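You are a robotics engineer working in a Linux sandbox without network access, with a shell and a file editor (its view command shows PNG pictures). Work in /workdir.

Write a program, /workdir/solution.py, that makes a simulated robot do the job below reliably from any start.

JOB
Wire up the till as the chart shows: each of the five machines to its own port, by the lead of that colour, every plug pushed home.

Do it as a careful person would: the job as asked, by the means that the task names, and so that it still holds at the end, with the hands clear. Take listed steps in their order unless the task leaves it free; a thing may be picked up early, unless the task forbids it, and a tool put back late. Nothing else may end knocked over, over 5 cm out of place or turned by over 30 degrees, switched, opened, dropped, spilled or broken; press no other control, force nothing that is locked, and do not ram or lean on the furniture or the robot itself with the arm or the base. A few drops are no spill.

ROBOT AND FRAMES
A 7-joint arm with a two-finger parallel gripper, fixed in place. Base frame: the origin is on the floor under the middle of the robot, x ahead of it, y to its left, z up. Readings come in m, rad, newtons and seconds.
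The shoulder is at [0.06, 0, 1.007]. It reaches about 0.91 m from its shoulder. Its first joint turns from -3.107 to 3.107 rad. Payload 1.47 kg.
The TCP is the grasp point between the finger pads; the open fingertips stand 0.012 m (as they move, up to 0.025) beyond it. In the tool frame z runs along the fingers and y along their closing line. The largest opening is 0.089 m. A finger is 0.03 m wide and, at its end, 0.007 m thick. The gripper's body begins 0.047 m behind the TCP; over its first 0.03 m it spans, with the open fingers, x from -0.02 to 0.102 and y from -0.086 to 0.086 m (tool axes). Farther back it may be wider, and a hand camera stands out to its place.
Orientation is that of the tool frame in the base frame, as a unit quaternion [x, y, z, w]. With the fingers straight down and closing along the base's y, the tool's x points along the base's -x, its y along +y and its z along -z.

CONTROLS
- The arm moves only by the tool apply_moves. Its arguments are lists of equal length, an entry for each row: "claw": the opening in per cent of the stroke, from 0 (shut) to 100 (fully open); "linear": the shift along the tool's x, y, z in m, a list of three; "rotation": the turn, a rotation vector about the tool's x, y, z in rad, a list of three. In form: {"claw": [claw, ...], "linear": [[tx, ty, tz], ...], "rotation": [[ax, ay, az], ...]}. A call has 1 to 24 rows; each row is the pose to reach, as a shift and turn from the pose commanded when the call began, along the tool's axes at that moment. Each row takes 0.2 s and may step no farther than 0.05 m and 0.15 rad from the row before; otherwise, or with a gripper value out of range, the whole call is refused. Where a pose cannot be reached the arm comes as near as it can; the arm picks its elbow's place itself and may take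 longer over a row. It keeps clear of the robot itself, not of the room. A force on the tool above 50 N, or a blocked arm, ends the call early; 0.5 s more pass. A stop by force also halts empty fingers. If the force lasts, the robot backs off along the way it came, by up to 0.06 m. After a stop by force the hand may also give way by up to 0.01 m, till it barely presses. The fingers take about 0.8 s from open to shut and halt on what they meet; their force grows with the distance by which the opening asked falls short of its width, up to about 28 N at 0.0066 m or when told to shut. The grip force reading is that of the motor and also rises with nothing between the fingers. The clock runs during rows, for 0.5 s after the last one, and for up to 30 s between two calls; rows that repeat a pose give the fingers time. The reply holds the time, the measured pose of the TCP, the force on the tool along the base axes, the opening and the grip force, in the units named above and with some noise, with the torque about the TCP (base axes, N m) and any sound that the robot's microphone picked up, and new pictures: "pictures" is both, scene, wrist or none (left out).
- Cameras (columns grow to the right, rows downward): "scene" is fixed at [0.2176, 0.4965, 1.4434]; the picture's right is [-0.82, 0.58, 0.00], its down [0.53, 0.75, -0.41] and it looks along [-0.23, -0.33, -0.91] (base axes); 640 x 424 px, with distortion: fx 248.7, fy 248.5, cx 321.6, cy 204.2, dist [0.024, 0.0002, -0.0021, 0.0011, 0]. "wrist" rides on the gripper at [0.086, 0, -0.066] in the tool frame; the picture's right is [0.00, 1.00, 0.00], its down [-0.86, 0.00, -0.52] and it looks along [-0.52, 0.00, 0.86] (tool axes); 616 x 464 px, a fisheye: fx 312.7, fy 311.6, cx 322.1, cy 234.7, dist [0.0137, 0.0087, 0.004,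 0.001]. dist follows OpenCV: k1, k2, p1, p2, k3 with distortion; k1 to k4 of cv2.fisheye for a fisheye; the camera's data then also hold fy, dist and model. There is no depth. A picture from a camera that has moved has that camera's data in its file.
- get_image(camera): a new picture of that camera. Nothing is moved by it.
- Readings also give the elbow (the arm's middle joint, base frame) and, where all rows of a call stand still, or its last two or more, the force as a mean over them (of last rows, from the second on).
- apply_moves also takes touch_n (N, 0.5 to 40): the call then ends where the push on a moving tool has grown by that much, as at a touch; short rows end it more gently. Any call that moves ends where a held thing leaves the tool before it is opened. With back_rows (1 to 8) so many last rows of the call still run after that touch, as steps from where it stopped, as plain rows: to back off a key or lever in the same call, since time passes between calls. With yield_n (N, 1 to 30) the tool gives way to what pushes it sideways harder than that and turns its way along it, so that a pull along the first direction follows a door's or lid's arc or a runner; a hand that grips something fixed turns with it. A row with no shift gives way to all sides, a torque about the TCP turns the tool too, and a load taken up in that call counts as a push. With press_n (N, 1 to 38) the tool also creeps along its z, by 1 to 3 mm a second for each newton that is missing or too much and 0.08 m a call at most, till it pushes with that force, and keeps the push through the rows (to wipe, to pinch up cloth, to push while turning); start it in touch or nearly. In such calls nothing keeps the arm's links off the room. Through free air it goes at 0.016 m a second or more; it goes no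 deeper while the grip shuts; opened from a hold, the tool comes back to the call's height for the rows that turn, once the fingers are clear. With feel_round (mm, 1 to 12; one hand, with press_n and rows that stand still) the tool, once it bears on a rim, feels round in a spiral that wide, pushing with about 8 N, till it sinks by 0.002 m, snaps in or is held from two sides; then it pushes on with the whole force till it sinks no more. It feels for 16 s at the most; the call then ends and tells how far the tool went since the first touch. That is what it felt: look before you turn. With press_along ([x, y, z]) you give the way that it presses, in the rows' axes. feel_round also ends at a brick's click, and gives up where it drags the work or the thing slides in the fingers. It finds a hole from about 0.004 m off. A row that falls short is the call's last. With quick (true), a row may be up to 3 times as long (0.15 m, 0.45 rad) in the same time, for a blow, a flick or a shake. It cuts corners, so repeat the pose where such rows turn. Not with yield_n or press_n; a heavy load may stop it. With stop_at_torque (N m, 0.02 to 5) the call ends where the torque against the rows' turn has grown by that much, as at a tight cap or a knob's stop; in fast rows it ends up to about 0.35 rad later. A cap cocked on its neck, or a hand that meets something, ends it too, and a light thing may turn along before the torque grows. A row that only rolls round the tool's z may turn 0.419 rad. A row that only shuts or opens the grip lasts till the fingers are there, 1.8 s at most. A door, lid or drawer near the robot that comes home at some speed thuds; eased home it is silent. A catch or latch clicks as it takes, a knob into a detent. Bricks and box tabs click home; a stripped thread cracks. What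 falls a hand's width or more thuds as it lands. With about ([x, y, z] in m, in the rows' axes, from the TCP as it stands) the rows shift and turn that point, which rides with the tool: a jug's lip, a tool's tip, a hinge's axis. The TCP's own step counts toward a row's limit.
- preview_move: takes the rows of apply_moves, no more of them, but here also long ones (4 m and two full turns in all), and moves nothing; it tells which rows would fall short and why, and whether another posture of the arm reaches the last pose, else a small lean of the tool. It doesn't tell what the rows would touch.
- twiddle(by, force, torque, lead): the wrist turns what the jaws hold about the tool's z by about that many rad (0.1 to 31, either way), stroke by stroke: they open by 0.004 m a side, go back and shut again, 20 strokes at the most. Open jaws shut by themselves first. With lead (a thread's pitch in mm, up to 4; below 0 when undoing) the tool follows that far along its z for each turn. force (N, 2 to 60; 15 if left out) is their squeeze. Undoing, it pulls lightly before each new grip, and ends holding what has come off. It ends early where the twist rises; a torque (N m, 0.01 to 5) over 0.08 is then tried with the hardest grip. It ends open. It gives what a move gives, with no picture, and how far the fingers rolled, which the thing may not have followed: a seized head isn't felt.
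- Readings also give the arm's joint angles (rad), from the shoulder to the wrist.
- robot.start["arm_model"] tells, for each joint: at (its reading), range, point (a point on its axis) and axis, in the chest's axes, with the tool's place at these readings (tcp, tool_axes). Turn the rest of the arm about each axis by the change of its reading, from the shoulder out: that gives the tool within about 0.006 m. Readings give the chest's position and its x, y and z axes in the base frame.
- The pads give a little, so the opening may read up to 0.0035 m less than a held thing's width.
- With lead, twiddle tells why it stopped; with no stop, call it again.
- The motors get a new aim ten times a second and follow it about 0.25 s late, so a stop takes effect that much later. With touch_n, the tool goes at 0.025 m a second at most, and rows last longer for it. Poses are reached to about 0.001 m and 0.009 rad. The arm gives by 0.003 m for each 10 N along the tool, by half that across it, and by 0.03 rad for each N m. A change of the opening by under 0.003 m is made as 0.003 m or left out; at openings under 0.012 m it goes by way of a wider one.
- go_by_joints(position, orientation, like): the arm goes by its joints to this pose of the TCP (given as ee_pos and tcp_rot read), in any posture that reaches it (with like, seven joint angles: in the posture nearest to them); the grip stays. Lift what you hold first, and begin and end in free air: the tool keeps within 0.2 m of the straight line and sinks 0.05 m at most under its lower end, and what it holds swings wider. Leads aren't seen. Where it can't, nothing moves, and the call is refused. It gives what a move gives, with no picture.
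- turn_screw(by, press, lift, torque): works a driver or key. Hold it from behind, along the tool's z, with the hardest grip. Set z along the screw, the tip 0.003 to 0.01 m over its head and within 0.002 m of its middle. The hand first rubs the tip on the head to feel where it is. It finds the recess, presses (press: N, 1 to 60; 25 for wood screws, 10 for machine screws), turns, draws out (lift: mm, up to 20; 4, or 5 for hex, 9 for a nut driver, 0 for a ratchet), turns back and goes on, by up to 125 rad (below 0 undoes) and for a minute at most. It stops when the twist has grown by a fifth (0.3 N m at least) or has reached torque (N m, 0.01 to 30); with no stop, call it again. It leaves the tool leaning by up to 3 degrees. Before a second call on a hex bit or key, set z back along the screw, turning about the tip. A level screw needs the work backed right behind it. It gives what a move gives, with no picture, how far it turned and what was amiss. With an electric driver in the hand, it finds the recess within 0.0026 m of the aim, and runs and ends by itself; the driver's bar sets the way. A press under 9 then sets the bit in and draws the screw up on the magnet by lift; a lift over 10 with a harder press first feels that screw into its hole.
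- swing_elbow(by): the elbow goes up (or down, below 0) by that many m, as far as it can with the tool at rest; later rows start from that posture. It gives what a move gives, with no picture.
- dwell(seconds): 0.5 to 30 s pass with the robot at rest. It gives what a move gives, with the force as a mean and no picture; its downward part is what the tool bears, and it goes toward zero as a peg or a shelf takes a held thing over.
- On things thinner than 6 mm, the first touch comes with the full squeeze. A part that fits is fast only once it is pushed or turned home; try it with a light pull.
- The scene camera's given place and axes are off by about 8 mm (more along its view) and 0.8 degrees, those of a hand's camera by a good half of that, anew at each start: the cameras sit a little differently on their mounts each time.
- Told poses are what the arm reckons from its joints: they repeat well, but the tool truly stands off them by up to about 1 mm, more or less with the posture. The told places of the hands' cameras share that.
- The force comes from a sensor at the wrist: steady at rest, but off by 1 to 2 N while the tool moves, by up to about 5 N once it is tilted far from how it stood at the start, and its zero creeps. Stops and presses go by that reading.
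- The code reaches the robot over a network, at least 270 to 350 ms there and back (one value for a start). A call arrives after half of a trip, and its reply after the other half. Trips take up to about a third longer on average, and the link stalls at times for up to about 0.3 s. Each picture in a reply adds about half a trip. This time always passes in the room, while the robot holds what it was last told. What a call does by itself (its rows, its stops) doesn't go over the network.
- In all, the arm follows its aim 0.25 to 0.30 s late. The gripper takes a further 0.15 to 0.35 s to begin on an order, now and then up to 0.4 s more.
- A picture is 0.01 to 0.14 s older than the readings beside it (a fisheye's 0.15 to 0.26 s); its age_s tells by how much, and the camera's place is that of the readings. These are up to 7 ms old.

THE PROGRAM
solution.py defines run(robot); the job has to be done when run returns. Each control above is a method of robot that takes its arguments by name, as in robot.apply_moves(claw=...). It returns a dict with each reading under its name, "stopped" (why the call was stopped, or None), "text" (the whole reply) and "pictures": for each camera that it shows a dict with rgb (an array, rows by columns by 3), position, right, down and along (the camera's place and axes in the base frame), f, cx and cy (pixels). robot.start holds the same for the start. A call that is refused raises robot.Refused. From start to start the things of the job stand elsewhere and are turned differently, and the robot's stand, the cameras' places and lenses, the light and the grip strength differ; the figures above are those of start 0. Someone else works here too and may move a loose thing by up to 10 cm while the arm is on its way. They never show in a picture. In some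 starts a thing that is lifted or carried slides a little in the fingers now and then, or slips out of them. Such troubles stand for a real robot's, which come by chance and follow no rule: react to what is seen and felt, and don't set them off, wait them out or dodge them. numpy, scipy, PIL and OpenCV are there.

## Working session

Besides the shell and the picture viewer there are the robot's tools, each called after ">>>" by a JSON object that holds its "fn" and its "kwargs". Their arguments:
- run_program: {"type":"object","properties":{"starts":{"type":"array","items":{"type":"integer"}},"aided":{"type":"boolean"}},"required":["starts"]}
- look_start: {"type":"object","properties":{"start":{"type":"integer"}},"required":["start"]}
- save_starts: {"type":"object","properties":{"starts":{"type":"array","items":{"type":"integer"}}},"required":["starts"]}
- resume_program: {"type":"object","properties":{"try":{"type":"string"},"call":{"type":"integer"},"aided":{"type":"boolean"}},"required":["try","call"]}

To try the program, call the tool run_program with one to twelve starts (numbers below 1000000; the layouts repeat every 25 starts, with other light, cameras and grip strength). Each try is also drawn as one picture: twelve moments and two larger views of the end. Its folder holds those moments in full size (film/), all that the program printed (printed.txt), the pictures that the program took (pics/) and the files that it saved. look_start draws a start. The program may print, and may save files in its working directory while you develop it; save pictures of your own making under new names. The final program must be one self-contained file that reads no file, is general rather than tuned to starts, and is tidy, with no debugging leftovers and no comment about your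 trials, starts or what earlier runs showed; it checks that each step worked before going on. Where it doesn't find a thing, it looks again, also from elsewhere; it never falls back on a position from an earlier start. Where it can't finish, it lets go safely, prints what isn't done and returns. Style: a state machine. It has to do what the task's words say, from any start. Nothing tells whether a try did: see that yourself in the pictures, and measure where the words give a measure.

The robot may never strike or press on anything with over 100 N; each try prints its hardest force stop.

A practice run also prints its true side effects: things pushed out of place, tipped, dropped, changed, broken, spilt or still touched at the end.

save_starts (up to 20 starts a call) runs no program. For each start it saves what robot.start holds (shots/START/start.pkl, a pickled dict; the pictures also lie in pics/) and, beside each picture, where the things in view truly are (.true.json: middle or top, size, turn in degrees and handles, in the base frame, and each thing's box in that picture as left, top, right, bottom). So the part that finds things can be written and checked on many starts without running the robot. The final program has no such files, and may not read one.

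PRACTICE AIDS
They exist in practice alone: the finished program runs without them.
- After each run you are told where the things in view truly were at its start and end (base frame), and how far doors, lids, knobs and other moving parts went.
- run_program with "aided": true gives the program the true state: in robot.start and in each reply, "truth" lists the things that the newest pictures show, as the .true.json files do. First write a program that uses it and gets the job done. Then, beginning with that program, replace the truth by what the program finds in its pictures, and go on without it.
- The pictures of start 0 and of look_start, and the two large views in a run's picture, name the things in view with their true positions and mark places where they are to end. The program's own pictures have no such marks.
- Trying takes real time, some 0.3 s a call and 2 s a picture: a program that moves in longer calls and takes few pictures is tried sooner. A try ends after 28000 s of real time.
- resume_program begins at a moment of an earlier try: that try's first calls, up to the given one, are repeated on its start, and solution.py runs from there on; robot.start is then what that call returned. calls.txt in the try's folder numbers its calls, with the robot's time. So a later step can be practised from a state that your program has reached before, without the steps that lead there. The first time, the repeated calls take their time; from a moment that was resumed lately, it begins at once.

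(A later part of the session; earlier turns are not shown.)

```bash
cd /workdir && sed -n 1,420p job.py
```

```text
# ---------------------------------------------------------------- the job

LOOKOUT = np.array([0.0, 0.22, 0.30, 2.6, -0.1, 0.0])
CALIBRATION_POSES = np.array([(0.2, 0.11, 0.15, 2.4, -0.3, 0.0), (-0.2, 0.11, 0.15, 2.0, -0.3, 0.0), (0.18, 0.16, 0.14, 0.0, 0.5, -0.3),
                              (0.05, 0.11, 0.14, -2.0, -0.3, 0.0), (-0.1, 0.11, 0.18, -2.0, 0.3, 0.3)])
SURVEY_POSES = [pose_placing(CAMERA, np.array([s, 0.07, 0.31]), 0.0, 0.18) for s in (0.19, -0.19)]
CLOSE_POSES = [pose_placing(CAMERA, np.array([s, 0.055, 0.22]), 0.0, 0.25) for s in (0.25, 0.0, -0.25)]
CARRY_HEIGHT = 0.064
LOW_GRIP, HIGH_GRIP = 0.0012, 0.0042    # the fingertips over the table; the high grip clears a cable that lies there
# Where the plug is offered to its socket, in turn. It is held a little high, for its nose dips as it bears.
OFFERS = 0.001 * np.array([(0, 0, 2.5), (0, 0, 4.5), (0, 0, 0.5), (2, 0, 2.5), (-2, 0, 2.5), (0, 0, -2), (0, 0, 7)])
LIGHT_PUSH, FIRM_PUSHES = 10, (18, 24, 29)
SNUG_GAP, HOME_GAP = 0.0012, 0.003
TRIES_IN_A_ROW, MOST_TRIES = 5, 15


def held_point(lean):
    """Where a plug's middle is to lie in the leaning hand: the fingers hold it low and leave its front free."""
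    R = tool_axes(0.0, lean, 0.0)
    toe, heel = R @ [FINGER_WIDTH / 2, 0, FINGER_TIP], R @ [-FINGER_WIDTH / 2, 0, FINGER_TIP]
    return R.T @ [0.0, toe[1] + 0.010, heel[2] + PLUG_HEIGHT / 2 - LOW_GRIP]


def at_height(place, height):
    return np.r_[place[:2], height]


class Job:
    """The state machine: each state is a method that gives the next state."""

    def __init__(self, robot):
        self.robot, self.arm = robot, Arm(robot)
        self.tries = Counter()
        self.port_views = []      # the views to which the row is fitted
        self.scene = None         # the latest survey
        self.filled = set()       # the ports that a plug was put into
        self.port = None          # the port in hand
        self.plug = None          # the loose plug that is meant for it
        self.table = None         # the map round that plug
        self.held = None          # where that plug's middle lies in the hand
        self.last_step = None     # what was last done about the port in hand

    def attempt(self, what, most):
        self.tries[what] += 1
        return self.tries[what] <= most

    @property
    def lead(self):
        return LEADS[self.port.colour]

    @property
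    def anchor(self):
        """Where the lead leaves the port of its other end."""
        return port_place(partner(self.port)) + OUT * 0.05

    def holds_plug(self):
        return self.arm.claw == 0 and -0.002 < self.arm.reply["grip_width"] - self.lead.width < 0.0012

    def pose_holding(self, place, yaw):
        return pose_placing(self.held, place, yaw, self.port.lean)

    def pose_in_air(self, place, yaw):
        return self.pose_holding(at_height(place, CARRY_HEIGHT), yaw)

    def pose_in_port(self, gap):
        return self.pose_holding(port_place(self.port) + OUT * (PLUG_LENGTH / 2 + gap), 0.0)

    def plug_is_crowded(self):
        return self.table.crowded(self.plug.colour, self.plug.place, self.plug.yaw, 0.044, self.lead.width)

    def pick_pose(self, grip=LOW_GRIP):
        plug, lean = self.plug, self.port.lean
        pose = pose_placing(held_point(lean), plug.place, self.arm.unwound(plug.yaw, plug.place), lean + plug.pitch)
        lowest = pose[2] - FINGER_TIP * np.cos(pose[4]) - FINGER_WIDTH / 2 * abs(np.sin(pose[4]))
        return shifted(pose, UP * max(grip - lowest, 0.0))

    # Getting the bearings.

    def find_row(self):
        """Looks for the coloured ports from high up: where the first picture shows them, then all round."""
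        arm = self.arm
        first = spot_row(View(self.robot.start, BASE, arm.mount))
        around = [Row(0.6 * np.cos(yaw), 0.6 * np.sin(yaw), USUAL_TABLE_HEIGHT, yaw) for yaw in (0.8, 0.0, -0.8, -1.6, 1.6)]
        for arm.row in [row for row in [first[0], *around] if row]:
            try:
                arm.jump(shifted(LOOKOUT, OUT * 0.02 * self.tries["fit"]))
            except self.robot.Refused:
                continue
            view = arm.look()
            view.place(BASE, arm.mount)
            arm.row, score = max(spot_row(view), first, key=lambda found: found[1])
            if score > 4.5:
                return self.fit_row
        return self.finish

    def fit_row(self):
        """Fits the row's place and the camera's mount to close views of the ports."""
        arm = self.arm
        for pose in CALIBRATION_POSES:
            arm.move(shifted(pose, OUT * 0.02 * self.tries["fit"]))
            self.port_views.append(arm.look())
        fit = calibrate(self.port_views, arm.row, arm.mount, 0.01, (0.02, 0.006, 0.003))
        if not fit:
            arm.move(shifted(arm.pose, UP * 0.12))
            return self.find_row if self.attempt("fit", 2) else self.finish
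        arm.row, arm.mount = fit
        self.look_over_table()
        return self.feel_table

    def feel_table(self):
        """Touches a bare spot of the table to learn its height."""
        arm = self.arm
        spot = self.scene.table.free_spot(np.array([0.1 * self.tries["feel"], 0.15]))
        pose = pose_placing(np.array([0, 0, FINGER_TIP]), spot, 0.0)
        arm.aim_fingers(0.0)
        arm.move(shifted(pose, UP * 0.1), shifted(pose, UP * 0.02))
        touched = not arm.move(shifted(pose, -UP * 0.005), step=0.002, touch_n=2)
        rise = arm.pose[2] - pose[2] + 0.0004
        arm.move(shifted(pose, UP * 0.1))
        if touched and abs(rise) < 0.0025:
            row = Row(*(arm.row.origin + UP * rise), arm.row.yaw)
            arm.row, arm.mount = calibrate(self.port_views, row, arm.mount, 1e-5, (0.003,)) or (row, arm.mount)
        elif self.attempt("feel", 2):
            self.look_over_table()
            return self.feel_table
        return self.survey

    # Deciding what to do next.

    def look_over_table(self):
        arm = self.arm
        near, far = sorted(SURVEY_POSES, key=lambda pose: abs(pose[0] - arm.pose[0]))
        arm.aim_fingers(STROKE)
        arm.move(near)
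        first = arm.look()
        arm.jump(far)
        self.scene = Scene([first, arm.look()], self.filled)

    def survey(self):
        self.look_over_table()
        return self.choose

    def look_closer(self):
        arm, views = self.arm, list(self.scene.views)
        for pose in sorted(CLOSE_POSES, key=lambda pose: abs(pose[0] - arm.pose[0])):
            arm.move(pose)
            views.append(arm.look())
        self.scene = Scene(views, self.filled)
        return self.choose

    def open_ports(self, most_gap=HOME_GAP):
        return [port for port in PORTS if not self.scene or self.scene.gaps.get(port, np.inf) > most_gap]

    def choose(self):
        """Finishes a lead that is begun, else takes the one nearest to the machines; the machine's end comes first."""
        scene, looked_closer = self.scene, len(self.scene.views) > len(SURVEY_POSES)

        def rank(port):
            out = np.mean([plug.place[1] for plug in scene.loose[port.colour]] or 1.0)
            return self.tries[port] // TRIES_IN_A_ROW, port != self.port, scene.free_ends(port.colour), out, port.machine == "till"

        ports = [port for port in self.open_ports() if self.tries[port] < MOST_TRIES]
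        port = min(ports, key=rank, default=None)
        if not looked_closer and (not port or port in self.filled or len(scene.loose[port.colour]) < scene.free_ends(port.colour)):
            return self.look_closer
        if not port:
            return self.check
        self.tries[port] += 1
        if port != self.port:
            self.port, self.last_step = port, None
        if port in scene.gaps:
            return self.regrip
        self.filled.discard(port)
        if not scene.loose[port.colour]:
            self.tries[port] += TRIES_IN_A_ROW - 1
            return self.survey
        self.plug = max(scene.loose[port.colour], key=lambda plug: plug.place[0] * (port.s - partner(port).s))
        return self.inspect

    def check(self):
        """Pushes once more at any plug that has crept out a little."""
        for port in self.open_ports(SNUG_GAP):
            if port in self.scene.gaps and self.attempt((port, "check"), 1):
                self.port = port
                return self.regrip
        return self.finish

    def inspect(self):
        """Looks at the plug from close by, and decides whether the fingers have room round it."""
        arm, colour = self.arm, self.port.colour
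        for _ in range(3):
            expected, above = self.plug, shifted(self.pick_pose(), UP * 0.1)
            above[1] = max(above[1], 0.10)
            arm.move(above)
            self.table = self.scene.map_of(arm.look())
            plugs = [plug for plug in self.table.plugs(colour) if distance(plug.place, expected.place) < 0.12]
            if not plugs:
                return self.survey
            plug = self.plug = max(plugs, key=lambda plug: plug.score - 4 * distance(plug.place, expected.place))
            if distance(plug.place, expected.place) < 0.02 and abs(wrap(plug.yaw - expected.yaw)) < 0.4:
                break
        # A second view, from one side, shows whether the cable holds the plug tilted.
        aside = min((shifted(above, heading(plug.yaw + np.pi / 2) * side) for side in (0.11, -0.11)),
                    key=lambda pose: distance(pose, np.array([0.0, 0.2])) + 10 * max(0.10 - pose[1], 0.0))
        arm.move(aside)
        plug = self.plug = fit_plug([self.table, self.scene.map_of(arm.look())], colour, plug.place, 4,
                                    plug.yaw + np.arange(-0.12, 0.13, 0.03), np.arange(-0.48, 0.25, 0.06), (0.0, 0.003))
        self.table.fill_in(self.scene.table)
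        if clearance(self.pick_pose(), self.lead.width + 0.010, self.scene.obstacles()) < 0.003:
            return self.rake
        # A high grip gets past cables, but not past plugs, and in a hand that leans far it is too weak.
        beside_plug = any(0.01 < distance(plug.place, other.place) < 0.042 for plugs in self.scene.loose.values() for other in plugs)
        hemmed_in = self.plug_is_crowded() and (beside_plug or self.port.lean > 0.25)
        return self.tug if self.last_step == "fumble" or hemmed_in and self.last_step != "tug" else self.pick

    # Making room round a plug.

    def rake_pose(self):
        """A pose with the shut fingers between the cable and the machines, or None."""
        obstacles = self.scene.obstacles()
        for place, yaw in self.table.cable(self.plug)[3:14]:
            side, edge = np.copysign(1.0, np.sin(yaw)), np.array([place[0], max(place[1] - 0.010, 0.017), 0.0015])
            for roll in np.arange(0.0, 0.8, 0.05) if place[1] - edge[1] > 0.003 and abs(np.sin(yaw)) > 0.6 else []:
                pose = pose_placing(np.array([0, -side * FINGER_THICKNESS, FINGER_TIP]), edge, side * np.pi / 2, 0.0, -side * roll)
                way = [shifted(pose, -tool_axes(*pose[3:])[:, 2] * back) for back in (0.0, 0.03)]
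                if min(clearance(step, 0.0, obstacles) for step in way) > 0.002:
                    return pose
        return None

    def rake(self):
        """Sweeps the cable, and the plug with it, away from the machines."""
        arm, pose = self.arm, self.rake_pose()
        if pose is None or self.last_step == "rake":
            return self.tug
        self.last_step, back = "rake", -tool_axes(*pose[3:])[:, 2]
        arm.aim_fingers(0.0)
        arm.move(shifted(pose, back * 0.1 + OUT * 0.02), shifted(pose, back * 0.03))
        arm.move(pose, step=0.004, touch_n=3)
        arm.move(shifted(arm.pose, OUT * (max(0.08 - self.plug.place[1], 0.02) + 0.006)), step=0.005, touch_n=4)
        arm.move(shifted(arm.pose, UP * 0.12))
        return self.survey

    def pinch(self):
        """A pose with the fingers astride a free stretch of the cable, and the length of lead beyond it; or None."""
        obstacles = self.scene.obstacles()
        for n, (place, yaw) in enumerate(self.table.cable(self.plug)[3:], 4):
            beyond = self.lead.length - PLUG_LENGTH / 2 - n * CABLE_STEP
            if beyond > 0.15 and not self.table.crowded(self.port.colour, place, yaw, FINGER_WIDTH + 0.004, 0.002):
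                pose = pose_placing(np.array([0, 0, FINGER_TIP]), at_height(place, 0.0006), self.arm.unwound(yaw, place))
                if clearance(pose, 0.014, obstacles) > 0.003:
                    return pose, beyond
        return None

    def tug(self):
        """Takes the cable by a free stretch and moves the plug to where it has room."""
        arm, plug, pinch = self.arm, self.plug, self.pinch()
        self.last_step = "tug"
        if not pinch:
            return self.survey
        pose, beyond = pinch
        draw = -heading(pose[3]) * 0.04

        def leaves_slack(shift):
            spans = [distance(pose[:3] + draw + move, self.anchor) for move in (shift, 0.0)]
            return partner(self.port) not in self.scene.gaps or spans[0] <= max(spans[1], beyond - 0.10)

        spot = self.table.free_spot(plug.place + draw, plug.colour, leaves_slack(GRID - plug.place))
        draw = draw * leaves_slack(draw)
        arm.aim_fingers(0.014)
        arm.move(shifted(pose, UP * 0.1), shifted(pose, UP * 0.025))
        arm.move(pose, step=0.004, touch_n=3)
        arm.set_fingers(0.0)
        if arm.reply["grip_width"] > 0.001:
            end = shifted(pose, at_height(spot - plug.place, 0.0))
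            way = [shifted(pose, draw + UP * 0.003), shifted(pose, draw + UP * 0.025), shifted(end, UP * 0.025)]
            arm.move(*[step for step in way if clearance(step, 0.014, self.scene.obstacles()) > 0.002] or [pose], touch_n=4)
            arm.move(shifted(arm.pose, -UP * (arm.pose[2] - pose[2] - 0.004)), step=0.004, touch_n=3)
        arm.set_fingers(0.014)
        arm.move(shifted(arm.pose, UP * 0.1))
        return self.survey

    # Taking a plug to its port.

    def pick(self):
        arm, opening = self.arm, self.lead.width + 0.010
        pose = self.pick_pose(HIGH_GRIP if self.plug_is_crowded() else LOW_GRIP)
        arm.aim_fingers(opening)
        arm.move(shifted(pose, UP * 0.1), shifted(pose, UP * 0.025))
        arm.move(pose, step=0.004, touch_n=3)
        if arm.pose[2] < self.pick_pose()[2] + 0.005 and distance(arm.pose, pose) < 0.003:
            arm.set_fingers(0.0)
            if self.holds_plug():
                p, R = arm.tool
                self.held, self.last_step = R.T @ (self.plug.place - p) * [1, 0, 1], "pick"
                return self.carry
            arm.set_fingers(opening)
        self.last_step = "fumble"
        arm.move(shifted(pose, UP * 0.1))
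        return self.survey

    def carry(self):
        arm, port, place = self.arm, self.port, self.plug.place
        start, yaw = arm.pose, arm.pose[3]
        clear = OUT * max(0.065 - place[1], 0.0)
        way = [shifted(start, clear + UP * 0.015), self.pose_in_air(place + clear, yaw)]
        others = [plug.place for plug in self.scene.loose[port.colour] if distance(plug.place, place) > 0.12]
        if others and port.machine != "till":
            # Drawing the lead out first leaves its other end lying in front of the till.
            span = np.sqrt(self.lead.length ** 2 - (CARRY_HEIGHT - PLUG_HEIGHT / 2) ** 2 - (0.22 - max(others[0][1], 0.12)) ** 2)
            place = np.array([np.clip(0.02 + np.copysign(span, port.s), -0.44, 0.40), 0.22, 0.0])
            yaw = arm.unwound(yaw_of(place - others[0]), place)
            way.append(self.pose_in_air(place, yaw))
        before = shifted(self.pose_in_port(self.lead.nose + 0.008), OFFERS[0])
        way += [self.pose_in_air(np.array([(place[0] + port.s) / 2, max(0.1, place[1] / 2 + 0.02)]), 0.3 * yaw),
                shifted(before, UP * (CARRY_HEIGHT - PORT_HEIGHT))]
        if arm.move(*way, touch_n=6) and arm.move(before, step=0.004, touch_n=5) and self.holds_plug():
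            return self.find_socket
        return self.lay_down

    def find_socket(self):
        """Offers the plug to the socket till it slides in under a light push."""
        arm = self.arm
        for offer in OFFERS:
            arm.move(shifted(self.pose_in_port(self.lead.nose + 0.005), offer), step=0.004, touch_n=12)
            arm.move(shifted(self.pose_in_port(0.0), offer), step=0.002, touch_n=3)
            if not self.holds_plug():
                break
            mouth = arm.pose[1]
            if arm.push(LIGHT_PUSH):
                return self.let_go
            if mouth - arm.pose[1] > 0.0022:
                return self.push_home
            arm.move(shifted(arm.pose, OUT * 0.012), step=0.004, touch_n=12)
        return self.lay_down

    def push_home(self):
        """Levels the plug and pushes harder till it snaps in. If it doesn't, the next look shows how far it stands out."""
        level = -UP * 0.0017
        for newtons in FIRM_PUSHES:
            if self.arm.push(newtons, level) or not self.holds_plug():
                break
            level = np.zeros(3)
        return self.let_go

    def regrip(self):
        """Takes hold of a plug that stands out of its port and pushes again. One that stays far out is drawn."""
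        arm, gap = self.arm, self.scene.gaps[self.port]
        self.held = held_point(self.port.lean)
        pose = self.pose_in_port(gap)
        arm.aim_fingers(self.lead.width + 0.008)
        arm.move(shifted(pose, UP * 0.08 + OUT * 0.05), shifted(pose, UP * 0.025))
        if not arm.move(pose, step=0.004, touch_n=3):
            return self.let_go
        arm.set_fingers(0.0)
        if not self.holds_plug():
            self.filled.discard(self.port)
        elif gap <= HOME_GAP:
            arm.push(FIRM_PUSHES[0])
        elif self.attempt((self.port, "regrip"), 2):
            any(arm.push(newtons) for newtons in FIRM_PUSHES)
        else:
            del self.tries[self.port, "regrip"]
            arm.move(shifted(pose, OUT * 0.02), step=0.004, touch_n=20)
            return self.lay_down
        return self.let_go

    def let_go(self):
        arm = self.arm
        if self.holds_plug():
            self.filled.add(self.port)
        arm.set_fingers(self.lead.width + 0.008)
        arm.move(shifted(arm.pose, UP * 0.02 + OUT * 0.004), shifted(arm.pose, UP * 0.06 + OUT * 0.03))
        return self.survey

    def lay_down(self):
        """Lays a plug that is still in the hand on a free spot, with its lead drawn out behind it."""
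        arm = self.arm
        if arm.reply["grip_width"] > 0.008:
            here, slack = arm.pose, self.lead.length - distance(GRID, self.anchor)
            spot = self.scene.table.free_spot(here, self.port.colour, (slack > 0.09) & (slack < 0.16))
            pose = self.pose_holding(at_height(spot, PLUG_HEIGHT / 2), arm.unwound(yaw_of(spot - self.anchor), spot))
            arm.move(self.pose_in_air(here[:3] + OUT * 0.02, here[3]), self.pose_in_air(spot, pose[3]), touch_n=6)
            arm.move(shifted(arm.pose, UP * (pose[2] - arm.pose[2])), step=0.004, touch_n=3)
        arm.set_fingers(self.lead.width + 0.010)
        arm.move(shifted(arm.pose, UP * 0.08 + OUT * 0.01))
        return self.survey

    # Ending.

    def recover(self):
        """Goes on after a call that the robot refused."""
        if not self.scene or not self.attempt("refusal", 8):
            return self.finish
        return self.lay_down if self.port and self.holds_plug() else self.survey

    def finish(self):
        for port in self.open_ports():
            print(f"Not done: the {port.colour} lead is not home in the {port.machine}.")
        if not self.open_ports():
            print("All five machines are wired to the till.")


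def run(robot):
    job = Job(robot)
    state = job.find_row
    while state:
        try:
            state = state()
        except robot.Refused:
            state = job.recover
```

```bash
cd /workdir && cat dev.py cl.sh pr.sh ins.py show.py mk.sh t7.py; ls runs; ls runs/014_start15
```

```text
# ======== development hooks ========
import pickle,time,traceback,sys
LOG=[]; ARM=[]; OUTF=open('log.txt','w'); SUMMARY=[]
def say(*a): print(*a,file=OUTF,flush=True)
def _swivel(r):
    q=r['joint angles']; return 'q3 %.1f q4 %.1f q7 %.1f'%(q[2],q[3],q[6])
class Spy:
    def __init__(s,robot): s.r=robot; s.n=0; s.start=robot.start; s.Refused=robot.Refused; s.last=robot.start
    def __getattr__(s,name):
        def call(**kw):
            f=sys._getframe(1); tags=[]
            while f and len(tags)<3:
                if f.f_code.co_name not in ('move','stand','run','run0','look','call','wrapped'): tags.append(f.f_code.co_name)
                f=f.f_back
                if f and f.f_code.co_name in('run0','run'): break
            try: o=getattr(s.r,name)(**kw)
            except Exception as e: say('REFUSED',name,e); SUMMARY.append('REFUSED'); raise
            s.n+=1; s.last=m={**s.last,**o} if name=='get_image' else o
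            arm=ARM[0]; old=arm.reply; arm.reply=m
            opts=' '.join(f'{k}={v}' for k,v in kw.items() if k in('touch_n','press_n','feel_round'))
            if o.get('pictures'):
                LOG.append(dict(m,call=s.n,tag='/'.join(tags),row=np.r_[arm.row.origin,arm.row.yaw],mount=arm.mount,pictures={k:dict(v,rgb=cv2.imencode('.png',v['rgb'])[1]) for k,v in o['pictures'].items()})); say('#%d pic%d %s'%(s.n,len(LOG)-1,'/'.join(tags)))
                if 'truth' in m and JOB[0].scene: say('   TRUE',' '.join('%s(%d,%d,%d,%d%s)'%(c[:3],*(p*1000).round(),np.degrees(y),'' if abs(t['tilt']-90)<4 else ' t%d'%t['tilt']) for c,p,y,t in true_plugs(m,arm.row) if p[1]>0.0175 or p[2]<0.03))
            if name!='get_image':
                po=arm.pose
                say('#%d %s t%.0f'%(s.n,'/'.join(tags),m['time_s']),(po[:3]*1000).round(1).tolist(),po[3:].round(2).tolist(),'F',arm.force.round(1).tolist(),'w%.1f'%(m['grip_width']*1000),_swivel(m),opts,('STOP '+o['stopped'].replace('the force on the tool changed by as much as was asked','touch').split('; the commanded')[0][:90]) if o.get('stopped') else '',('rel %s'%((po-JOB[0].pose_in_port(0))[:3]*1000).round(1).tolist()) if {'push','find_socket','push_home'}&set(tags) else '')
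                for l in o['text'].split('\n'):
                    if l.split(':')[0] not in ('time_s','ee_pos','tcp_rot','force','mean force','moment','grip_width','grasp_force','joint angles','elbow','chest position','chest axes',"joints allow a turn about the tool's z of",'truth','stopped') and not l.startswith(('stopped in row','taken')): say('      ',l[:200])
            arm.reply=old
            return o
        return call
JOB=[]
_init=Job.__init__
def _init2(self,robot): _init(self,robot); ARM[:]=[self.arm]; JOB[:]=[self]
Job.__init__=_init2
def _fmt(p): return '%s(%d,%d,%d|%.2f%s)'%(p.colour[:3],*(p.place[:2]*1000).round(),np.degrees(p.yaw),p.score,' h%.0f t%.0f'%(p.place[2]*1000,90+np.degrees(p.pitch)) if p.place[2]>0.0061 else '')
def _wrap(name):
    fn=getattr(Job,name)
    def wrapped(self):
        if name=='choose':
            say('   SEEN',' '.join(_fmt(p) for c in LEADS for p in self.scene.loose[c]),'GAPS',' '.join('%s/%s:%.1f'%(p.machine[:4],p.colour[:3],g*1000) for p,g in self.scene.gaps.items()),'row',self.arm.row.origin.round(4),self.arm.mount.round(4) if not self.filled else '')
        elif name!='survey':
            say('=====',name,(self.port.machine,self.port.colour) if self.port else '',_fmt(self.plug) if self.plug else '')
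            if name=='inspect' and (not SUMMARY or getattr(self,'_lp',None)!=self.port): SUMMARY.append('| %s/%s'%(self.port.machine[:4],self.port.colour[:3])); self._lp=self.port
            if name=='find_socket' and 'truth' in self.arm.reply:
                r=self.robot.get_image(camera='wrist'); T=[t for t in true_plugs(r,self.arm.row) if t[0]==self.port.colour and abs(t[1][0]-self.port.s)<0.02 and t[1][2]>0.025]; p,R=self.arm.tool
                for t in T: say('   INHAND err',((t[1]-p-R@self.held)*1000).round(1).tolist(),'tilt',t[3]['tilt'],'yaw %.0f'%np.degrees(t[2]))
            if name not in('inspect','carry','find_socket','push_home','let_go','find_row','fit_row','feel_table'): SUMMARY.append(name)
        return fn(self)
    setattr(Job,name,wrapped)
for _n in 'find_row fit_row feel_table survey choose look_closer check inspect rake tug pick carry find_socket push_home regrip let_go lay_down recover finish'.split():
    if hasattr(Job,_n): _wrap(_n)
def true_plugs(reply,row):
    out=[]
    for t in reply.get('truth',[]):
        if t['name'].endswith(' plug'):
            out.append((t['name'][:-5],row.from_base(np.array(t['centre']),np.eye(3))[0],wrap(np.radians(t['yaw']+90)-row.yaw),t))
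    return out
run0=run
def run(robot):
    spy=Spy(robot)
    try: run0(spy)
    except Exception: traceback.print_exc(file=sys.stdout); traceback.print_exc(file=OUTF)
    finally:
        pickle.dump(dict(log=LOG,mount=ARM[0].mount,row=np.r_[ARM[0].row.origin,ARM[0].row.yaw]),open('log.pkl','wb'))
        print(' '.join(SUMMARY),'t=%d'%spy.last['time_s']); OUTF.flush()
#!/bin/bash
# compact log: cl.sh RUN START
./pr.sh $1 $2 | grep -v 'look_over_table' | awk '/^   TRUE/{if($0==last)next; last=$0} {print}' | sed -E 's/ row \[.*//; s/ q3 [-0-9.]+ q4 [-0-9.]+ q7 [-0-9.]+//; s/stopped in row/r/; s/it sank and bears again, or is held from two sides/sank/; s/, /,/g; s/-0\.0([],])/0\1/g' | grep -v -e 'the tool went' -e 'stops so far'
#!/bin/bash
cat /workdir/runs/$(printf %03d $1)_start$2/log.txt
import sys,re
# one line per pick: estimate, truth, in-hand error, offers, pushes
run=int(sys.argv[1])
for st in sys.argv[2:]:
    true='';out=None
    def flush():
        global out
        if out: print(st,out)
        out=None
    for l in open(f'runs/{run:03d}_start{st}/log.txt'):
        if l.startswith('   TRUE') and out is None: true=l
        m=re.match(r"===== (\w+) \('([\w ]+)', '(\w+)'\) (\S+\((-?\d+),(-?\d+).*)",l)
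        if m and m[1] in('pick','regrip'):
            flush(); c=m[3][:3]; T=re.findall(c+r'\((-?\d+),(-?\d+),([^)]*)\)',true)
            T=sorted(T,key=lambda t:abs(int(t[0])-int(m[5]))+abs(int(t[1])-int(m[6])))[:1]
            out=f"{m[2][:4]}/{c} "+(f"{m[4][3:]} T({','.join(T[0]) if T else ''})" if m[1]=='pick' else 'REGRIP')
        elif m and m[1] in('inspect','rake','tug','look_closer','check'): flush()
        elif m and m[1]=='lay_down' and out: out+=' LAY'
        elif out:
            if 'INHAND' in l: out+=' IH'+l.split('err')[1].strip().replace(', ',',').replace(' tilt ','t').replace(' yaw ','y')
            elif 'set_fingers/pick' in l: out+=' '+re.search(r' (w[\d.]+)',l)[1]
            elif 'rel [' in l:
                r=re.search(r'rel \[(.*)\]',l)[1].split(', '); n=re.search(r'press_n=(\d+)',l)
                if n: out+=f' {n[1]}:{r[1]}'
                elif 'touch_n=3' in l: out+=f' |{r[0]},{r[2]}>{r[1]}'
            elif 'heard' in l: out+=' '+l.split('heard:')[1].strip().upper()
            elif 'SEEN' in l: flush()
    flush()
import sys,glob,pickle,numpy as np,cv2
from mont import mont
def load(run,st):
    L=pickle.load(open(f'runs/{int(run):03d}_start{st}/log.pkl','rb'))
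    return L
def dec(l):
    return dict(l,pictures={k:dict(v,rgb=cv2.imdecode(v['rgb'],1)) for k,v in l['pictures'].items()})
if __name__=='__main__':
    L=load(sys.argv[1],sys.argv[2])['log']; ids=[]
    for a in sys.argv[5:]:
        if '-' in a[1:]: x,y=a.split('-'); ids+=range(int(x),int(y)+1)
        else: ids.append(int(a))
    mont([np.ascontiguousarray(dec(L[i])['pictures']['wrist']['rgb'][...,::-1]) for i in ids],'v/a.png',int(sys.argv[3]),float(sys.argv[4]),[f"{i} {L[i]['tag']}" for i in ids])
#!/bin/bash
cd /workdir; if [ "$1" = final ]; then cat geo.py see.py arm.py job.py > solution.py; else cat geo.py see.py arm.py job.py dev.py > solution.py; fi
python -m py_compile solution.py && wc -l solution.py
# offline check of Scene / cable / free_spot on logged pictures
import sys,time
exec(open('geo.py').read()); exec(open('see.py').read()); exec(open('arm.py').read()); exec(open('job.py').read())
from show import load,dec
from mont import mont
PAL=np.array([(60,60,60),(200,200,200),(0,0,255),(255,0,0),(0,220,255),(0,160,0),(0,0,0)],np.uint8)
def px(p): c=(p[:2]-CORNER)/CELL; return (int(999-c[0]),int(c[1]))
def draw(m,plugs=()):
    im=PAL[m.codes].transpose(1,0,2)[:,::-1].copy()
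    for p in plugs:
        cv2.arrowedLine(im,px(p.place),px(p.place+heading(p.yaw)*0.03),(255,0,255),1); cv2.putText(im,'%.2f'%p.score,px(p.place+OUT*0.03),0,0.45,(128,0,128))
        for q,y in m.cable(p): cv2.circle(im,px(q),1,(255,255,255),-1)
        cv2.circle(im,px(m.free_spot(p.place-heading(p.yaw)*0.04,p.colour)),5,PAL[CODES[p.colour]].tolist(),1)
    return im
if __name__=='__main__':
    L=load(sys.argv[1],sys.argv[2]); ims=[]
    for a in sys.argv[3:]:
        vs=[View(dec(L['log'][int(i)]),Row(*L['row']),L['mount']) for i in a.split(',')]
        t0=time.time(); S=Scene(vs,set(PORTS)); print(a,round(time.time()-t0,2),{p.machine[:4]+p.colour[:3]:round(g*1000,1) for p,g in S.gaps.items()})
        ims.append(draw(S.table,[p for c in LEADS for p in S.loose[c]]))
    mont(ims,'v/a.png',2,1.0)
002_start1
004_start11
005_start11
006_start9
007_start9
008_start9
009_start22
010_start15
010_start22
011_start14
011_start22
011_start24
011_start8
012_start22
012_start3
012_start8
013_start22
013_start24
013_start3
013_start8
014_start1
014_start13
014_start15
014_start17
014_start18
014_start24
014_start4
014_start5
calls.txt
film
film.png
log.pkl
log.txt
pics
printed.txt
solution.py
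```

```bash
cd /workdir && python ins.py 14 24 15 13 17 18 1 4 5
```

```text
24 scan/red (261,151,98|0.81 h9 t90) T(260,151,6,98) w18.0 IH[0.7,0.6,-3.2]t90y1 |0.5,2.6>7.9 10:4.9 18:3.1 24:1.9 29:-0.3
24 scan/red REGRIP 18:3.1 24:2.1 29:-0.1
24 scan/red (358,32,26|0.94 h7 t93) T(358,32,6,25) w18.0 IH[0.6,0.5,-0.8]t86y-0 |0.6,2.9>8.3 10:4.8 18:-0.4 SNAP
24 till/red (-1,81,-81|0.88) T(-1,81,6,-82) w18.0 IH[0.2,0.2,-0.3]t90y-0 |0.3,1.1>8.9 10:4.8 18:-0.2 SNAP
24 prin/blu (272,108,69|0.89) T(275,107,6,71) w16.0 IH[0.2,-2.4,0.1]t90y-0 |0.2,2.7>12.2 10:6.7 18:0.3 SNAP
24 disp/gre (-380,83,-84|0.93 h7 t93) T(-379,83,6,-84) w21.3 IH[0.6,0.0,-0.7]t86y-0 |0.3,2.5>8.0 10:5.2 18:-0.0 SNAP
24 till/gre (15,119,86|0.85 h7 t93) T(16,119,6,88) w21.3 LAY
24 till/gre (3,147,56|0.92 h7 t93) T(4,146,6,55) w21.3 IH[-0.1,-0.9,-0.6]t87y-0 |0.0,2.0>9.3 10:6.7 18:1.3 SNAP
24 batt/bla (-200,87,-84|0.90) T(-200,87,6,-85) w12.0 IH[-0.5,0.1,-0.0]t90y1 |0.0,1.2>9.6 10:5.0 18:0.1 SNAP
24 till/bla (15,120,80|0.88) T(15,119,6,80) w12.0 IH[-0.0,-0.7,0.3]t90y-0 |0.5,0.5>10.2 10:5.9 18:0.6 SNAP
24 card/yel (-199,263,-89|0.93) T(-200,264,6,-90) w18.0 IH[0.2,-0.6,0.2]t90y-0 |0.1,1.0>10.3 10:5.8 18:1.0 SNAP
24 till/yel (43,263,101|0.91) T(44,263,6,100) w18.0 IH[-0.1,-1.0,0.4]t90y-0 |-0.2,0.9>10.0 10:5.9 18:1.1 SNAP
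24 till/blu (15,87,-73|0.69) T(12,86,6,-73) w16.0 IH[0.4,-3.2,0.8]t89y-0 |0.3,0.9>13.5 10:6.8 18:1.6 SNAP
24 till/red REGRIP 18:-0.5
15 prin/blu (296,79,88|0.89) T(298,79,6,89)
15 prin/blu (296,79,88|0.88) T(298,79,6,89)
15 till/blu (-43,75,-76|0.78) T(-47,74,6,-78) w15.9 IH[0.2,-3.3,-0.4]t90y-0 |-0.5,1.4>13.7 10:7.9 18:1.8 SNAP
15 disp/gre (-198,95,-95|0.90) T(-198,96,6,-95) w20.8 IH[-0.7,0.5,0.2]t90y-0 |-0.4,1.3>8.9 10:4.7 18:-0.3 SNAP
15 till/gre (32,141,78|0.91 h7 t93) T(33,141,6,79) w21.2 IH[-1.0,-0.5,-0.7]t87y-0 |-0.2,2.4>9.4 10:6.1 18:1.3 SNAP
15 scan/red (301,108,93|0.79 h7 t87) T(300,108,6,93)
15 scan/red (300,108,96|0.81) T(299,108,6,96)
15 till/red (-155,106,-89|0.91 h7 t93) T(-155,106,6,-89) w18.0 IH[-0.3,-0.9,-1.0]t86y-0 |-0.2,2.3>9.0 10:6.0 18:1.2 SNAP
15 batt/bla (-284,133,-81|0.89) T(-285,133,6,-82) w12.0 IH[-0.3,-0.3,0.1]t90y-0 |0.0,1.3>10.3 10:6.1 18:0.8 SNAP
15 till/bla (19,187,86|0.88) T(19,188,6,86) w12.0 IH[-0.8,-0.1,-0.3]t90y-0 |0.1,0.8>9.5 10:5.0 18:0.0 SNAP
15 card/yel (-250,238,-88|0.91 h7 t87) T(-250,239,6,-88) w18.0 IH[-0.2,-0.8,-0.9]t94y-0 |-0.3,1.7>10.5 10:5.8 18:0.7 SNAP
15 till/yel (48,249,95|0.90) T(48,248,6,94) w18.0 IH[-0.5,-0.2,0.3]t89y-0 |0.3,1.4>10.1 10:5.6 18:0.6 SNAP
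15 prin/blu (261,108,61|0.82 h7 t93) T(263,108,7,61) w15.9 IH[-0.4,-2.2,0.1]t85y-1 |0.8,2.6>10.3 10:7.3 18:-0.3 SNAP
15 scan/red (281,125,86|0.85) T(280,125,6,85) w18.0 IH[0.2,0.3,0.2]t90y1 |0.2,1.6>9.5 10:5.2 18:-0.4 SNAP
15 till/gre REGRIP
15 disp/gre REGRIP 18:-0.7
15 till/gre REGRIP
15 till/gre REGRIP
15 till/gre REGRIP
15 till/gre REGRIP
15 till/gre REGRIP
15 till/gre REGRIP
15 till/gre REGRIP POP
15 till/red REGRIP
15 till/yel REGRIP 18:0.4
15 till/red REGRIP
13 prin/blu (310,92,99|0.90) T(312,92,6,99) w16.0 IH[-0.2,-2.6,0.5]t90y-0 |-0.4,2.2>12.5 10:6.3 18:0.6 SNAP
13 till/blu (37,86,-18|0.84) T(36,84,6,-18) w16.0 IH[-0.1,-3.0,0.8]t90y-0 |0.1,0.9>12.9 10:6.4 18:1.2 SNAP
13 batt/bla (-261,145,-101|0.90) T(-261,145,6,-102) w12.0 IH[0.3,-0.6,0.2]t90y-0 |0.1,1.1>10.0 10:4.8 18:0.3 SNAP
13 till/bla (30,116,81|0.82 h10 t87) T(31,116,12,81) w12.4 IH[0.4,-0.9,1.6]t92y-0 |0.2,2.3>11.0 10:5.8 18:0.9 SNAP
13 disp/gre (-185,67,-69|0.94) T(-185,67,6,-71) w21.2 IH[-0.6,0.4,0.1]t90y-1 |-0.4,1.0>8.5 10:4.7 18:0.0 SNAP
13 till/gre (36,109,88|0.77 h7 t93) T(36,109,6,87)
13 till/gre (-9,112,83|0.92 h7 t93) T(-9,112,6,82) w20.8 IH[-0.4,-0.5,-1.1]t86y-0 |-0.1,2.7>9.8 10:5.5 18:1.0 SNAP
13 scan/red (345,176,93|0.82 h7 t87) T(344,176,6,94) w18.1 IH[0.2,1.1,-1.0]t93y-0 |0.0,1.2>8.4 10:6.0 18:-0.8 SNAP
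13 till/red (-23,155,-80|0.92 h7 t93) T(-24,155,6,-81) w18.1 IH[-0.1,-0.4,-0.6]t86y-0 |0.1,2.7>10.2 10:7.7 18:1.4 SNAP
13 card/yel (-132,222,-91|0.91) T(-133,222,6,-93) w18.1 IH[0.0,-0.3,0.6]t90y-0 |0.2,0.7>10.4 10:5.5 18:0.7 SNAP
13 till/yel (49,213,76|0.89) T(50,213,6,76) w18.1 IH[0.2,-0.5,0.4]t90y-0 |-0.4,0.6>10.2 10:6.1 18:1.2 SNAP
17 prin/blu (265,82,91|0.87) T(265,82,6,92) w16.0 IH[-1.3,-1.5,0.8]t93y-0 |0.4,1.8>13.1 10:5.8 18:-0.3 SNAP
17 till/blu (16,52,-23|0.89) T(14,50,6,-24) w16.0 IH[-0.8,-2.2,-0.2]t90y-0 |-0.6,0.8>11.4 10:5.7 18:0.7 SNAP
17 batt/bla (-449,169,-98|0.90) T(-450,170,6,-99) w12.0 IH[-0.5,0.3,0.2]t91y-0 |-0.3,0.7>10.1 10:6.2 18:1.1 SNAP
17 till/bla (14,92,86|0.90) T(12,93,6,87) w12.0 IH[-0.8,0.7,0.0]t93y-0 |-0.3,2.9>10.0 10:5.5 18:0.1 SNAP
17 disp/gre (-177,155,-110|0.87) T(-178,156,6,-111) w20.8 LAY
17 disp/gre (-239,196,-125|0.91) T(-240,197,6,-125) w20.8 IH[-1.3,-0.5,-0.1]t94y-0 |-0.6,3.3>11.2 10:10.7 |-0.4,4.4>11.1 10:11.0 |-0.1,-0.5>10.2 10:8.2 |2.1,2.8>11.1 10:10.8 |-3.0,2.6>11.0 10:10.7 |-0.6,-1.2>10.7 10:8.3 18:6.0 24:4.7 29:0.0
17 disp/gre REGRIP 18:4.7 24:3.0 29:0.1
17 disp/gre (-273,34,-9|0.94) T(-274,36,6,-11) w21.1 IH[-1.4,1.1,0.2]t90y-0 |0.4,1.0>8.7 10:5.3 18:-0.1 SNAP
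17 till/gre (30,131,68|0.88 h7 t87) T(29,132,6,68) w20.8 IH[-1.7,1.2,-0.9]t94y-0 |-0.1,1.9>8.8 10:8.8 |0.4,4.7>9.0 10:8.8 |0.4,-0.6>7.4 10:5.6 |1.5,2.7>9.3 10:9.1 |-2.0,2.9>8.9 10:8.6 |0.1,-1.2>8.8 10:6.7 |-0.5,6.7>9.1 10:8.7 LAY
17 till/gre (0,89,50|0.91) T(-1,89,6,50) w21.1 IH[-0.6,0.3,-0.5]t93y-0 |0.1,-0.4>10.0 10:7.1 18:0.7 SNAP
17 scan/red (312,174,95|0.88) T(310,175,6,94) w17.9 IH[-0.8,1.0,1.1]t90y1 |0.0,0.8>8.8 10:5.7 18:2.8 24:-1.6 SNAP
17 till/red (-21,156,-80|0.92) T(-23,157,6,-80) w17.9 IH[-1.2,-1.0,0.3]t90y-0 |-0.4,1.4>10.9 10:6.6 18:1.3 SNAP
17 card/yel (-266,256,-95|0.91) T(-267,256,6,-95) w17.9 IH[-0.4,-0.3,0.2]t90y-0 |0.1,0.6>10.9 10:7.7 18:1.4 SNAP
17 till/yel (49,230,84|0.90) T(49,231,6,84) w17.9 IH[-0.7,-0.4,0.8]t90y-0 |-0.4,1.4>10.7 10:6.4 18:1.2 SNAP
18 prin/blu (197,111,95|0.88 h8 t83) T(197,110,7,94 t80) w15.9 IH[-1.2,-1.7,-0.7]t93y-0 |-0.0,1.9>12.9 10:5.0 18:-0.7 SNAP
18 till/blu (-9,102,-50|0.84 h7 t93) T(-13,101,5,-51) w15.9 IH[-1.3,-3.8,-1.8]t87y-0 |0.3,2.8>13.3 10:8.3 18:7.1 24:0.6 SNAP
18 disp/gre (-273,85,-88|0.93) T(-274,85,5,-89) w21.2 IH[-1.3,-0.1,-1.0]t91y-0 |0.3,0.9>9.0 10:5.0 18:-0.1 SNAP
18 till/gre (36,109,69|0.84) T(34,109,5,70) w20.8 IH[-1.9,0.3,-0.8]t90y-0 |0.1,0.7>8.0 10:4.6 18:-0.9 SNAP
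18 scan/red (365,150,88|0.86 h7 t93) T(363,149,5,87) w18.0 IH[-0.8,0.0,-1.5]t86y1 |0.1,2.4>9.2 10:6.9 18:0.4 SNAP
18 till/red (-12,160,-83|0.85 h7 t93) T(-13,160,5,-84) w18.0 IH[-1.5,-0.5,-1.7]t86y-0 |-0.4,2.2>9.9 10:5.9 18:0.4 SNAP
18 batt/bla (-269,210,-83|0.91 h7 t93) T(-270,211,5,-84) w12.0 IH[-1.5,-0.4,-1.7]t87y-0 |-0.0,2.3>8.9 10:5.3 18:0.3 SNAP
18 till/bla (18,200,86|0.89) T(18,200,5,86) w12.0 IH[-2.0,-0.6,0.1]t88y1 |0.1,0.8>9.8 10:5.2 18:0.2 SNAP
18 card/yel (-248,157,-89|0.79) T(-249,158,5,-90) w18.0 LAY
18 card/yel (-284,191,-88|0.85) T(-285,192,5,-88) w18.0 IH[-0.7,-0.1,-1.2]t90y-0 |-0.2,1.1>9.2 10:5.4 18:0.0 SNAP
18 till/yel (47,240,90|0.91) T(46,239,5,88) w18.0 IH[-1.6,0.3,-0.7]t90y-0 |0.5,0.5>8.8 10:4.9 18:-0.2 SNAP
1 disp/gre (-280,135,-89|0.89) T(-279,135,6,-90) w21.3 IH[0.0,0.6,0.3]t92y0 |-0.5,2.2>8.0 10:3.6 18:-1.6 SNAP
1 till/gre (19,90,84|0.85 h7 t93) T(20,90,6,85) w8.0 w30.4
1 till/gre (-61,132,101|0.81) T(-61,132,6,104) w20.9 IH[-0.1,-1.7,0.1]t90y0 |-0.0,1.3>10.9 10:6.1 18:1.2 SNAP
1 till/blu (-90,144,-165|0.79 h12 t80) T(-90,146,12,-166 t79) w16.3 IH[-0.5,-1.9,0.8]t91y-1 |-0.2,1.7>12.2 10:9.0 18:4.0 24:-0.3 SNAP
1 till/blu REGRIP 18:10.1 24:9.8 29:9.3
1 till/blu REGRIP 18:9.4 24:9.1 29:7.8
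1 till/blu REGRIP POP LAY
1 till/blu (-2,107,-98|0.72 h12 t100) T(-4,107,14,-81 t104) w12.9 w25.8
1 batt/bla (-388,69,-69|0.88) T(-389,68,6,-70) w12.2 IH[0.1,-1.7,-0.1]t91y0 |0.5,0.7>10.0 10:5.6 18:0.5 SNAP
1 till/bla (22,167,91|0.79) T(23,167,6,94) w12.2 IH[0.0,-0.8,0.3]t89y0 |0.7,2.1>10.3 10:5.3 18:0.7 SNAP
1 scan/red (310,135,84|0.87) T(309,135,6,84) w17.9 IH[0.3,0.1,0.6]t90y0 |0.8,2.4>9.8 10:9.4 |-0.1,3.9>9.8 10:9.3 |0.5,-0.1>9.5 10:5.7 18:0.5 SNAP
1 till/red (-20,177,-86|0.88) T(-20,177,6,-85) w17.9 IH[0.0,-0.3,0.5]t91y0 |-0.7,1.2>9.7 10:5.3 18:0.3 SNAP
1 card/yel (-201,184,-78|0.89) T(-202,184,6,-79) w17.9 IH[0.4,-0.6,0.8]t90y-1 |-0.1,0.6>10.0 10:5.6 18:0.3 SNAP
1 till/yel (49,210,75|0.90) T(50,210,6,75) w17.9 IH[0.6,-1.1,0.6]t90y0 |0.4,0.6>10.8 10:5.8 18:1.1 SNAP
1 till/blu (3,120,68|0.58) T(-21,128,9,-96)
1 till/blu (-10,143,84|0.54) T(-28,143,10,-78)
1 till/blu (-13,140,-113|0.68 h9 t90) T(-15,142,10,-97) w12.5 w25.8
1 till/blu (-59,166,-78|0.78) T(-64,167,8,-73) w12.2 w25.8
1 till/blu (-35,166,-81|0.77) T(-39,167,8,-78) w12.2 w25.8
1 prin/blu (49,73,75|0.90) T(51,72,6,75) w16.0 POP LAY
1 disp/gre (-223,27,-11|0.89 h7 t93) T(-222,28,6,-9) w20.9 IH[0.4,0.2,-2.6]t84y0 |-0.1,2.4>8.7 10:8.4 |-0.6,4.7>8.5 10:5.1 18:-0.6 SNAP
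1 prin/blu (221,171,80|0.85 h7 t87) T(223,170,6,-99) w16.0 POP IH[0.4,-2.3,-0.7]t94y-180 |0.5,2.1>13.5 10:5.5 18:0.1 SNAP
1 till/gre REGRIP
1 till/gre REGRIP POP
1 till/gre (-46,42,-31|0.91 h7 t93) T(-46,42,6,-29) w21.3 IH[0.3,-1.1,-0.5]t86y0 |0.5,2.1>8.9 10:5.7 18:1.1 SNAP
1 disp/gre (-214,85,-11|0.91) T(-214,84,6,-10) w20.9 IH[0.0,-0.7,0.2]t90y0 |0.2,1.7>9.5 10:5.1 18:0.3 SNAP
4 disp/gre (-289,105,-96|0.88 h7 t87) T(-289,105,6,-97) w21.2 IH[-0.3,0.4,-1.1]t98y-0 |-0.1,1.4>9.3 10:5.1 18:4.1 24:2.6 29:-1.8
4 till/gre (19,83,71|0.81 h7 t93) T(20,83,6,70) w21.2 IH[0.0,-0.9,0.1]t85y-0 |0.1,2.8>10.2 10:5.9 18:2.7 24:1.0 SNAP
4 scan/red (243,107,99|0.83) T(242,107,6,99) w18.5 IH[-0.4,0.1,0.3]t90y-1 |-0.8,1.2>8.4 10:4.0 18:-0.4 SNAP
4 till/red (2,85,-71|0.93) T(1,86,6,-72) w18.1 IH[0.1,0.0,-0.3]t91y-0 |-0.5,0.9>9.5 10:5.3 18:0.1 SNAP
4 prin/blu (265,65,39|0.90) T(266,63,6,40) w16.0 IH[0.3,-2.8,-0.0]t90y-0 |0.3,0.9>12.0 10:5.7 18:0.3 SNAP
4 till/blu (23,117,-36|0.87 h8 t83) T(20,115,9,-37 t83) w16.4 IH[0.0,-2.7,0.5]t91y-0 |-0.5,1.8>14.3 10:11.7 18:11.5 24:1.2 SNAP
4 batt/bla (-321,156,-95|0.89) T(-322,156,6,-96) w12.0 IH[-0.5,-0.0,0.7]t90y-0 |0.2,0.8>9.5 10:4.9 18:0.6 SNAP
4 till/bla (23,123,75|0.90) T(23,123,6,74) w12.0 IH[-0.1,-0.8,0.8]t90y-0 |-0.1,0.8>10.2 10:4.9 18:0.5 SNAP
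4 card/yel (-48,261,-89|0.92) T(-50,261,6,-91) w18.1 IH[-0.6,-1.6,0.2]t90y-0 |-0.1,0.7>11.5 10:6.7 18:2.1 SNAP
4 till/yel (46,249,95|0.90) T(46,249,6,93) w18.1 IH[0.1,0.0,0.5]t90y-0 |0.3,2.5>10.1 10:5.8 18:0.9 SNAP
4 disp/gre REGRIP 18:-0.5 SNAP
5 disp/gre (-309,89,-95|0.92 h7 t87) T(-309,89,6,-97) w21.3 IH[-0.3,0.8,-1.2]t97y-0 |0.0,2.3>9.4 10:5.1 18:3.5 24:-1.1 SNAP
5 till/gre (-40,112,41|0.88) T(-40,112,7,39 t86) w21.3 IH[0.1,0.5,1.4]t86y-0 |-0.0,1.5>9.1 10:6.5 18:4.1 24:-0.8 SNAP
5 prin/blu (182,73,84|0.89 h7 t93) T(184,74,6,84) w15.9 IH[-0.1,-2.9,-0.9]t90y-0 |-0.2,1.9>11.6 10:5.9 18:0.7 SNAP
5 till/blu (8,101,-39|0.87) T(5,98,7,-39) w15.9 IH[-0.7,-3.9,0.5]t88y-0 |0.2,1.3>13.5 10:8.5 18:6.8 24:1.2 SNAP
5 scan/red (209,140,45|0.85) T(208,141,6,45) w18.0 IH[-0.4,1.3,0.3]t95y-0 |0.9,2.5>8.8 10:8.5 |1.0,4.2>9.1 10:8.8 |0.8,0.8>8.8 10:5.9 18:4.0 24:2.7 29:0.3
5 scan/red REGRIP 18:3.8 24:2.8 29:-1.5
5 scan/red REGRIP 18:3.3 24:1.3 29:-0.6
5 scan/red (347,40,26|0.94) T(346,41,6,27) w18.0 IH[0.2,1.3,0.2]t90y1 |-0.1,1.1>9.3 10:5.9 18:-0.5 SNAP
5 till/red (-10,133,-71|0.87) T(-10,133,6,-72) w18.0 IH[-0.9,-0.3,0.9]t89y-0 |-0.1,1.1>9.7 10:6.9 18:0.8 SNAP
5 batt/bla (-285,209,-101|0.89) T(-285,209,6,-102) w12.0 IH[-0.5,0.2,0.1]t90y-0 |0.3,1.1>10.3 10:5.3 18:0.1 SNAP
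5 till/bla (27,135,76|0.89) T(26,137,6,77) w12.0 IH[-0.0,1.1,-0.2]t90y-0 |-0.1,1.3>8.6 10:3.7 18:-1.2 SNAP
5 card/yel (-62,262,-95|0.91) T(-63,263,6,-95) w18.0 IH[-0.4,-1.2,-0.1]t93y-0 |-0.4,2.3>11.0 10:6.9 18:1.4 SNAP
5 till/yel (50,236,88|0.91 h7 t87) T(49,237,6,85) w18.0 IH[-0.4,0.7,-1.1]t97y-0 |0.6,2.0>8.8 10:4.9 18:3.6 24:1.6 29:-3.4 SNAP
```

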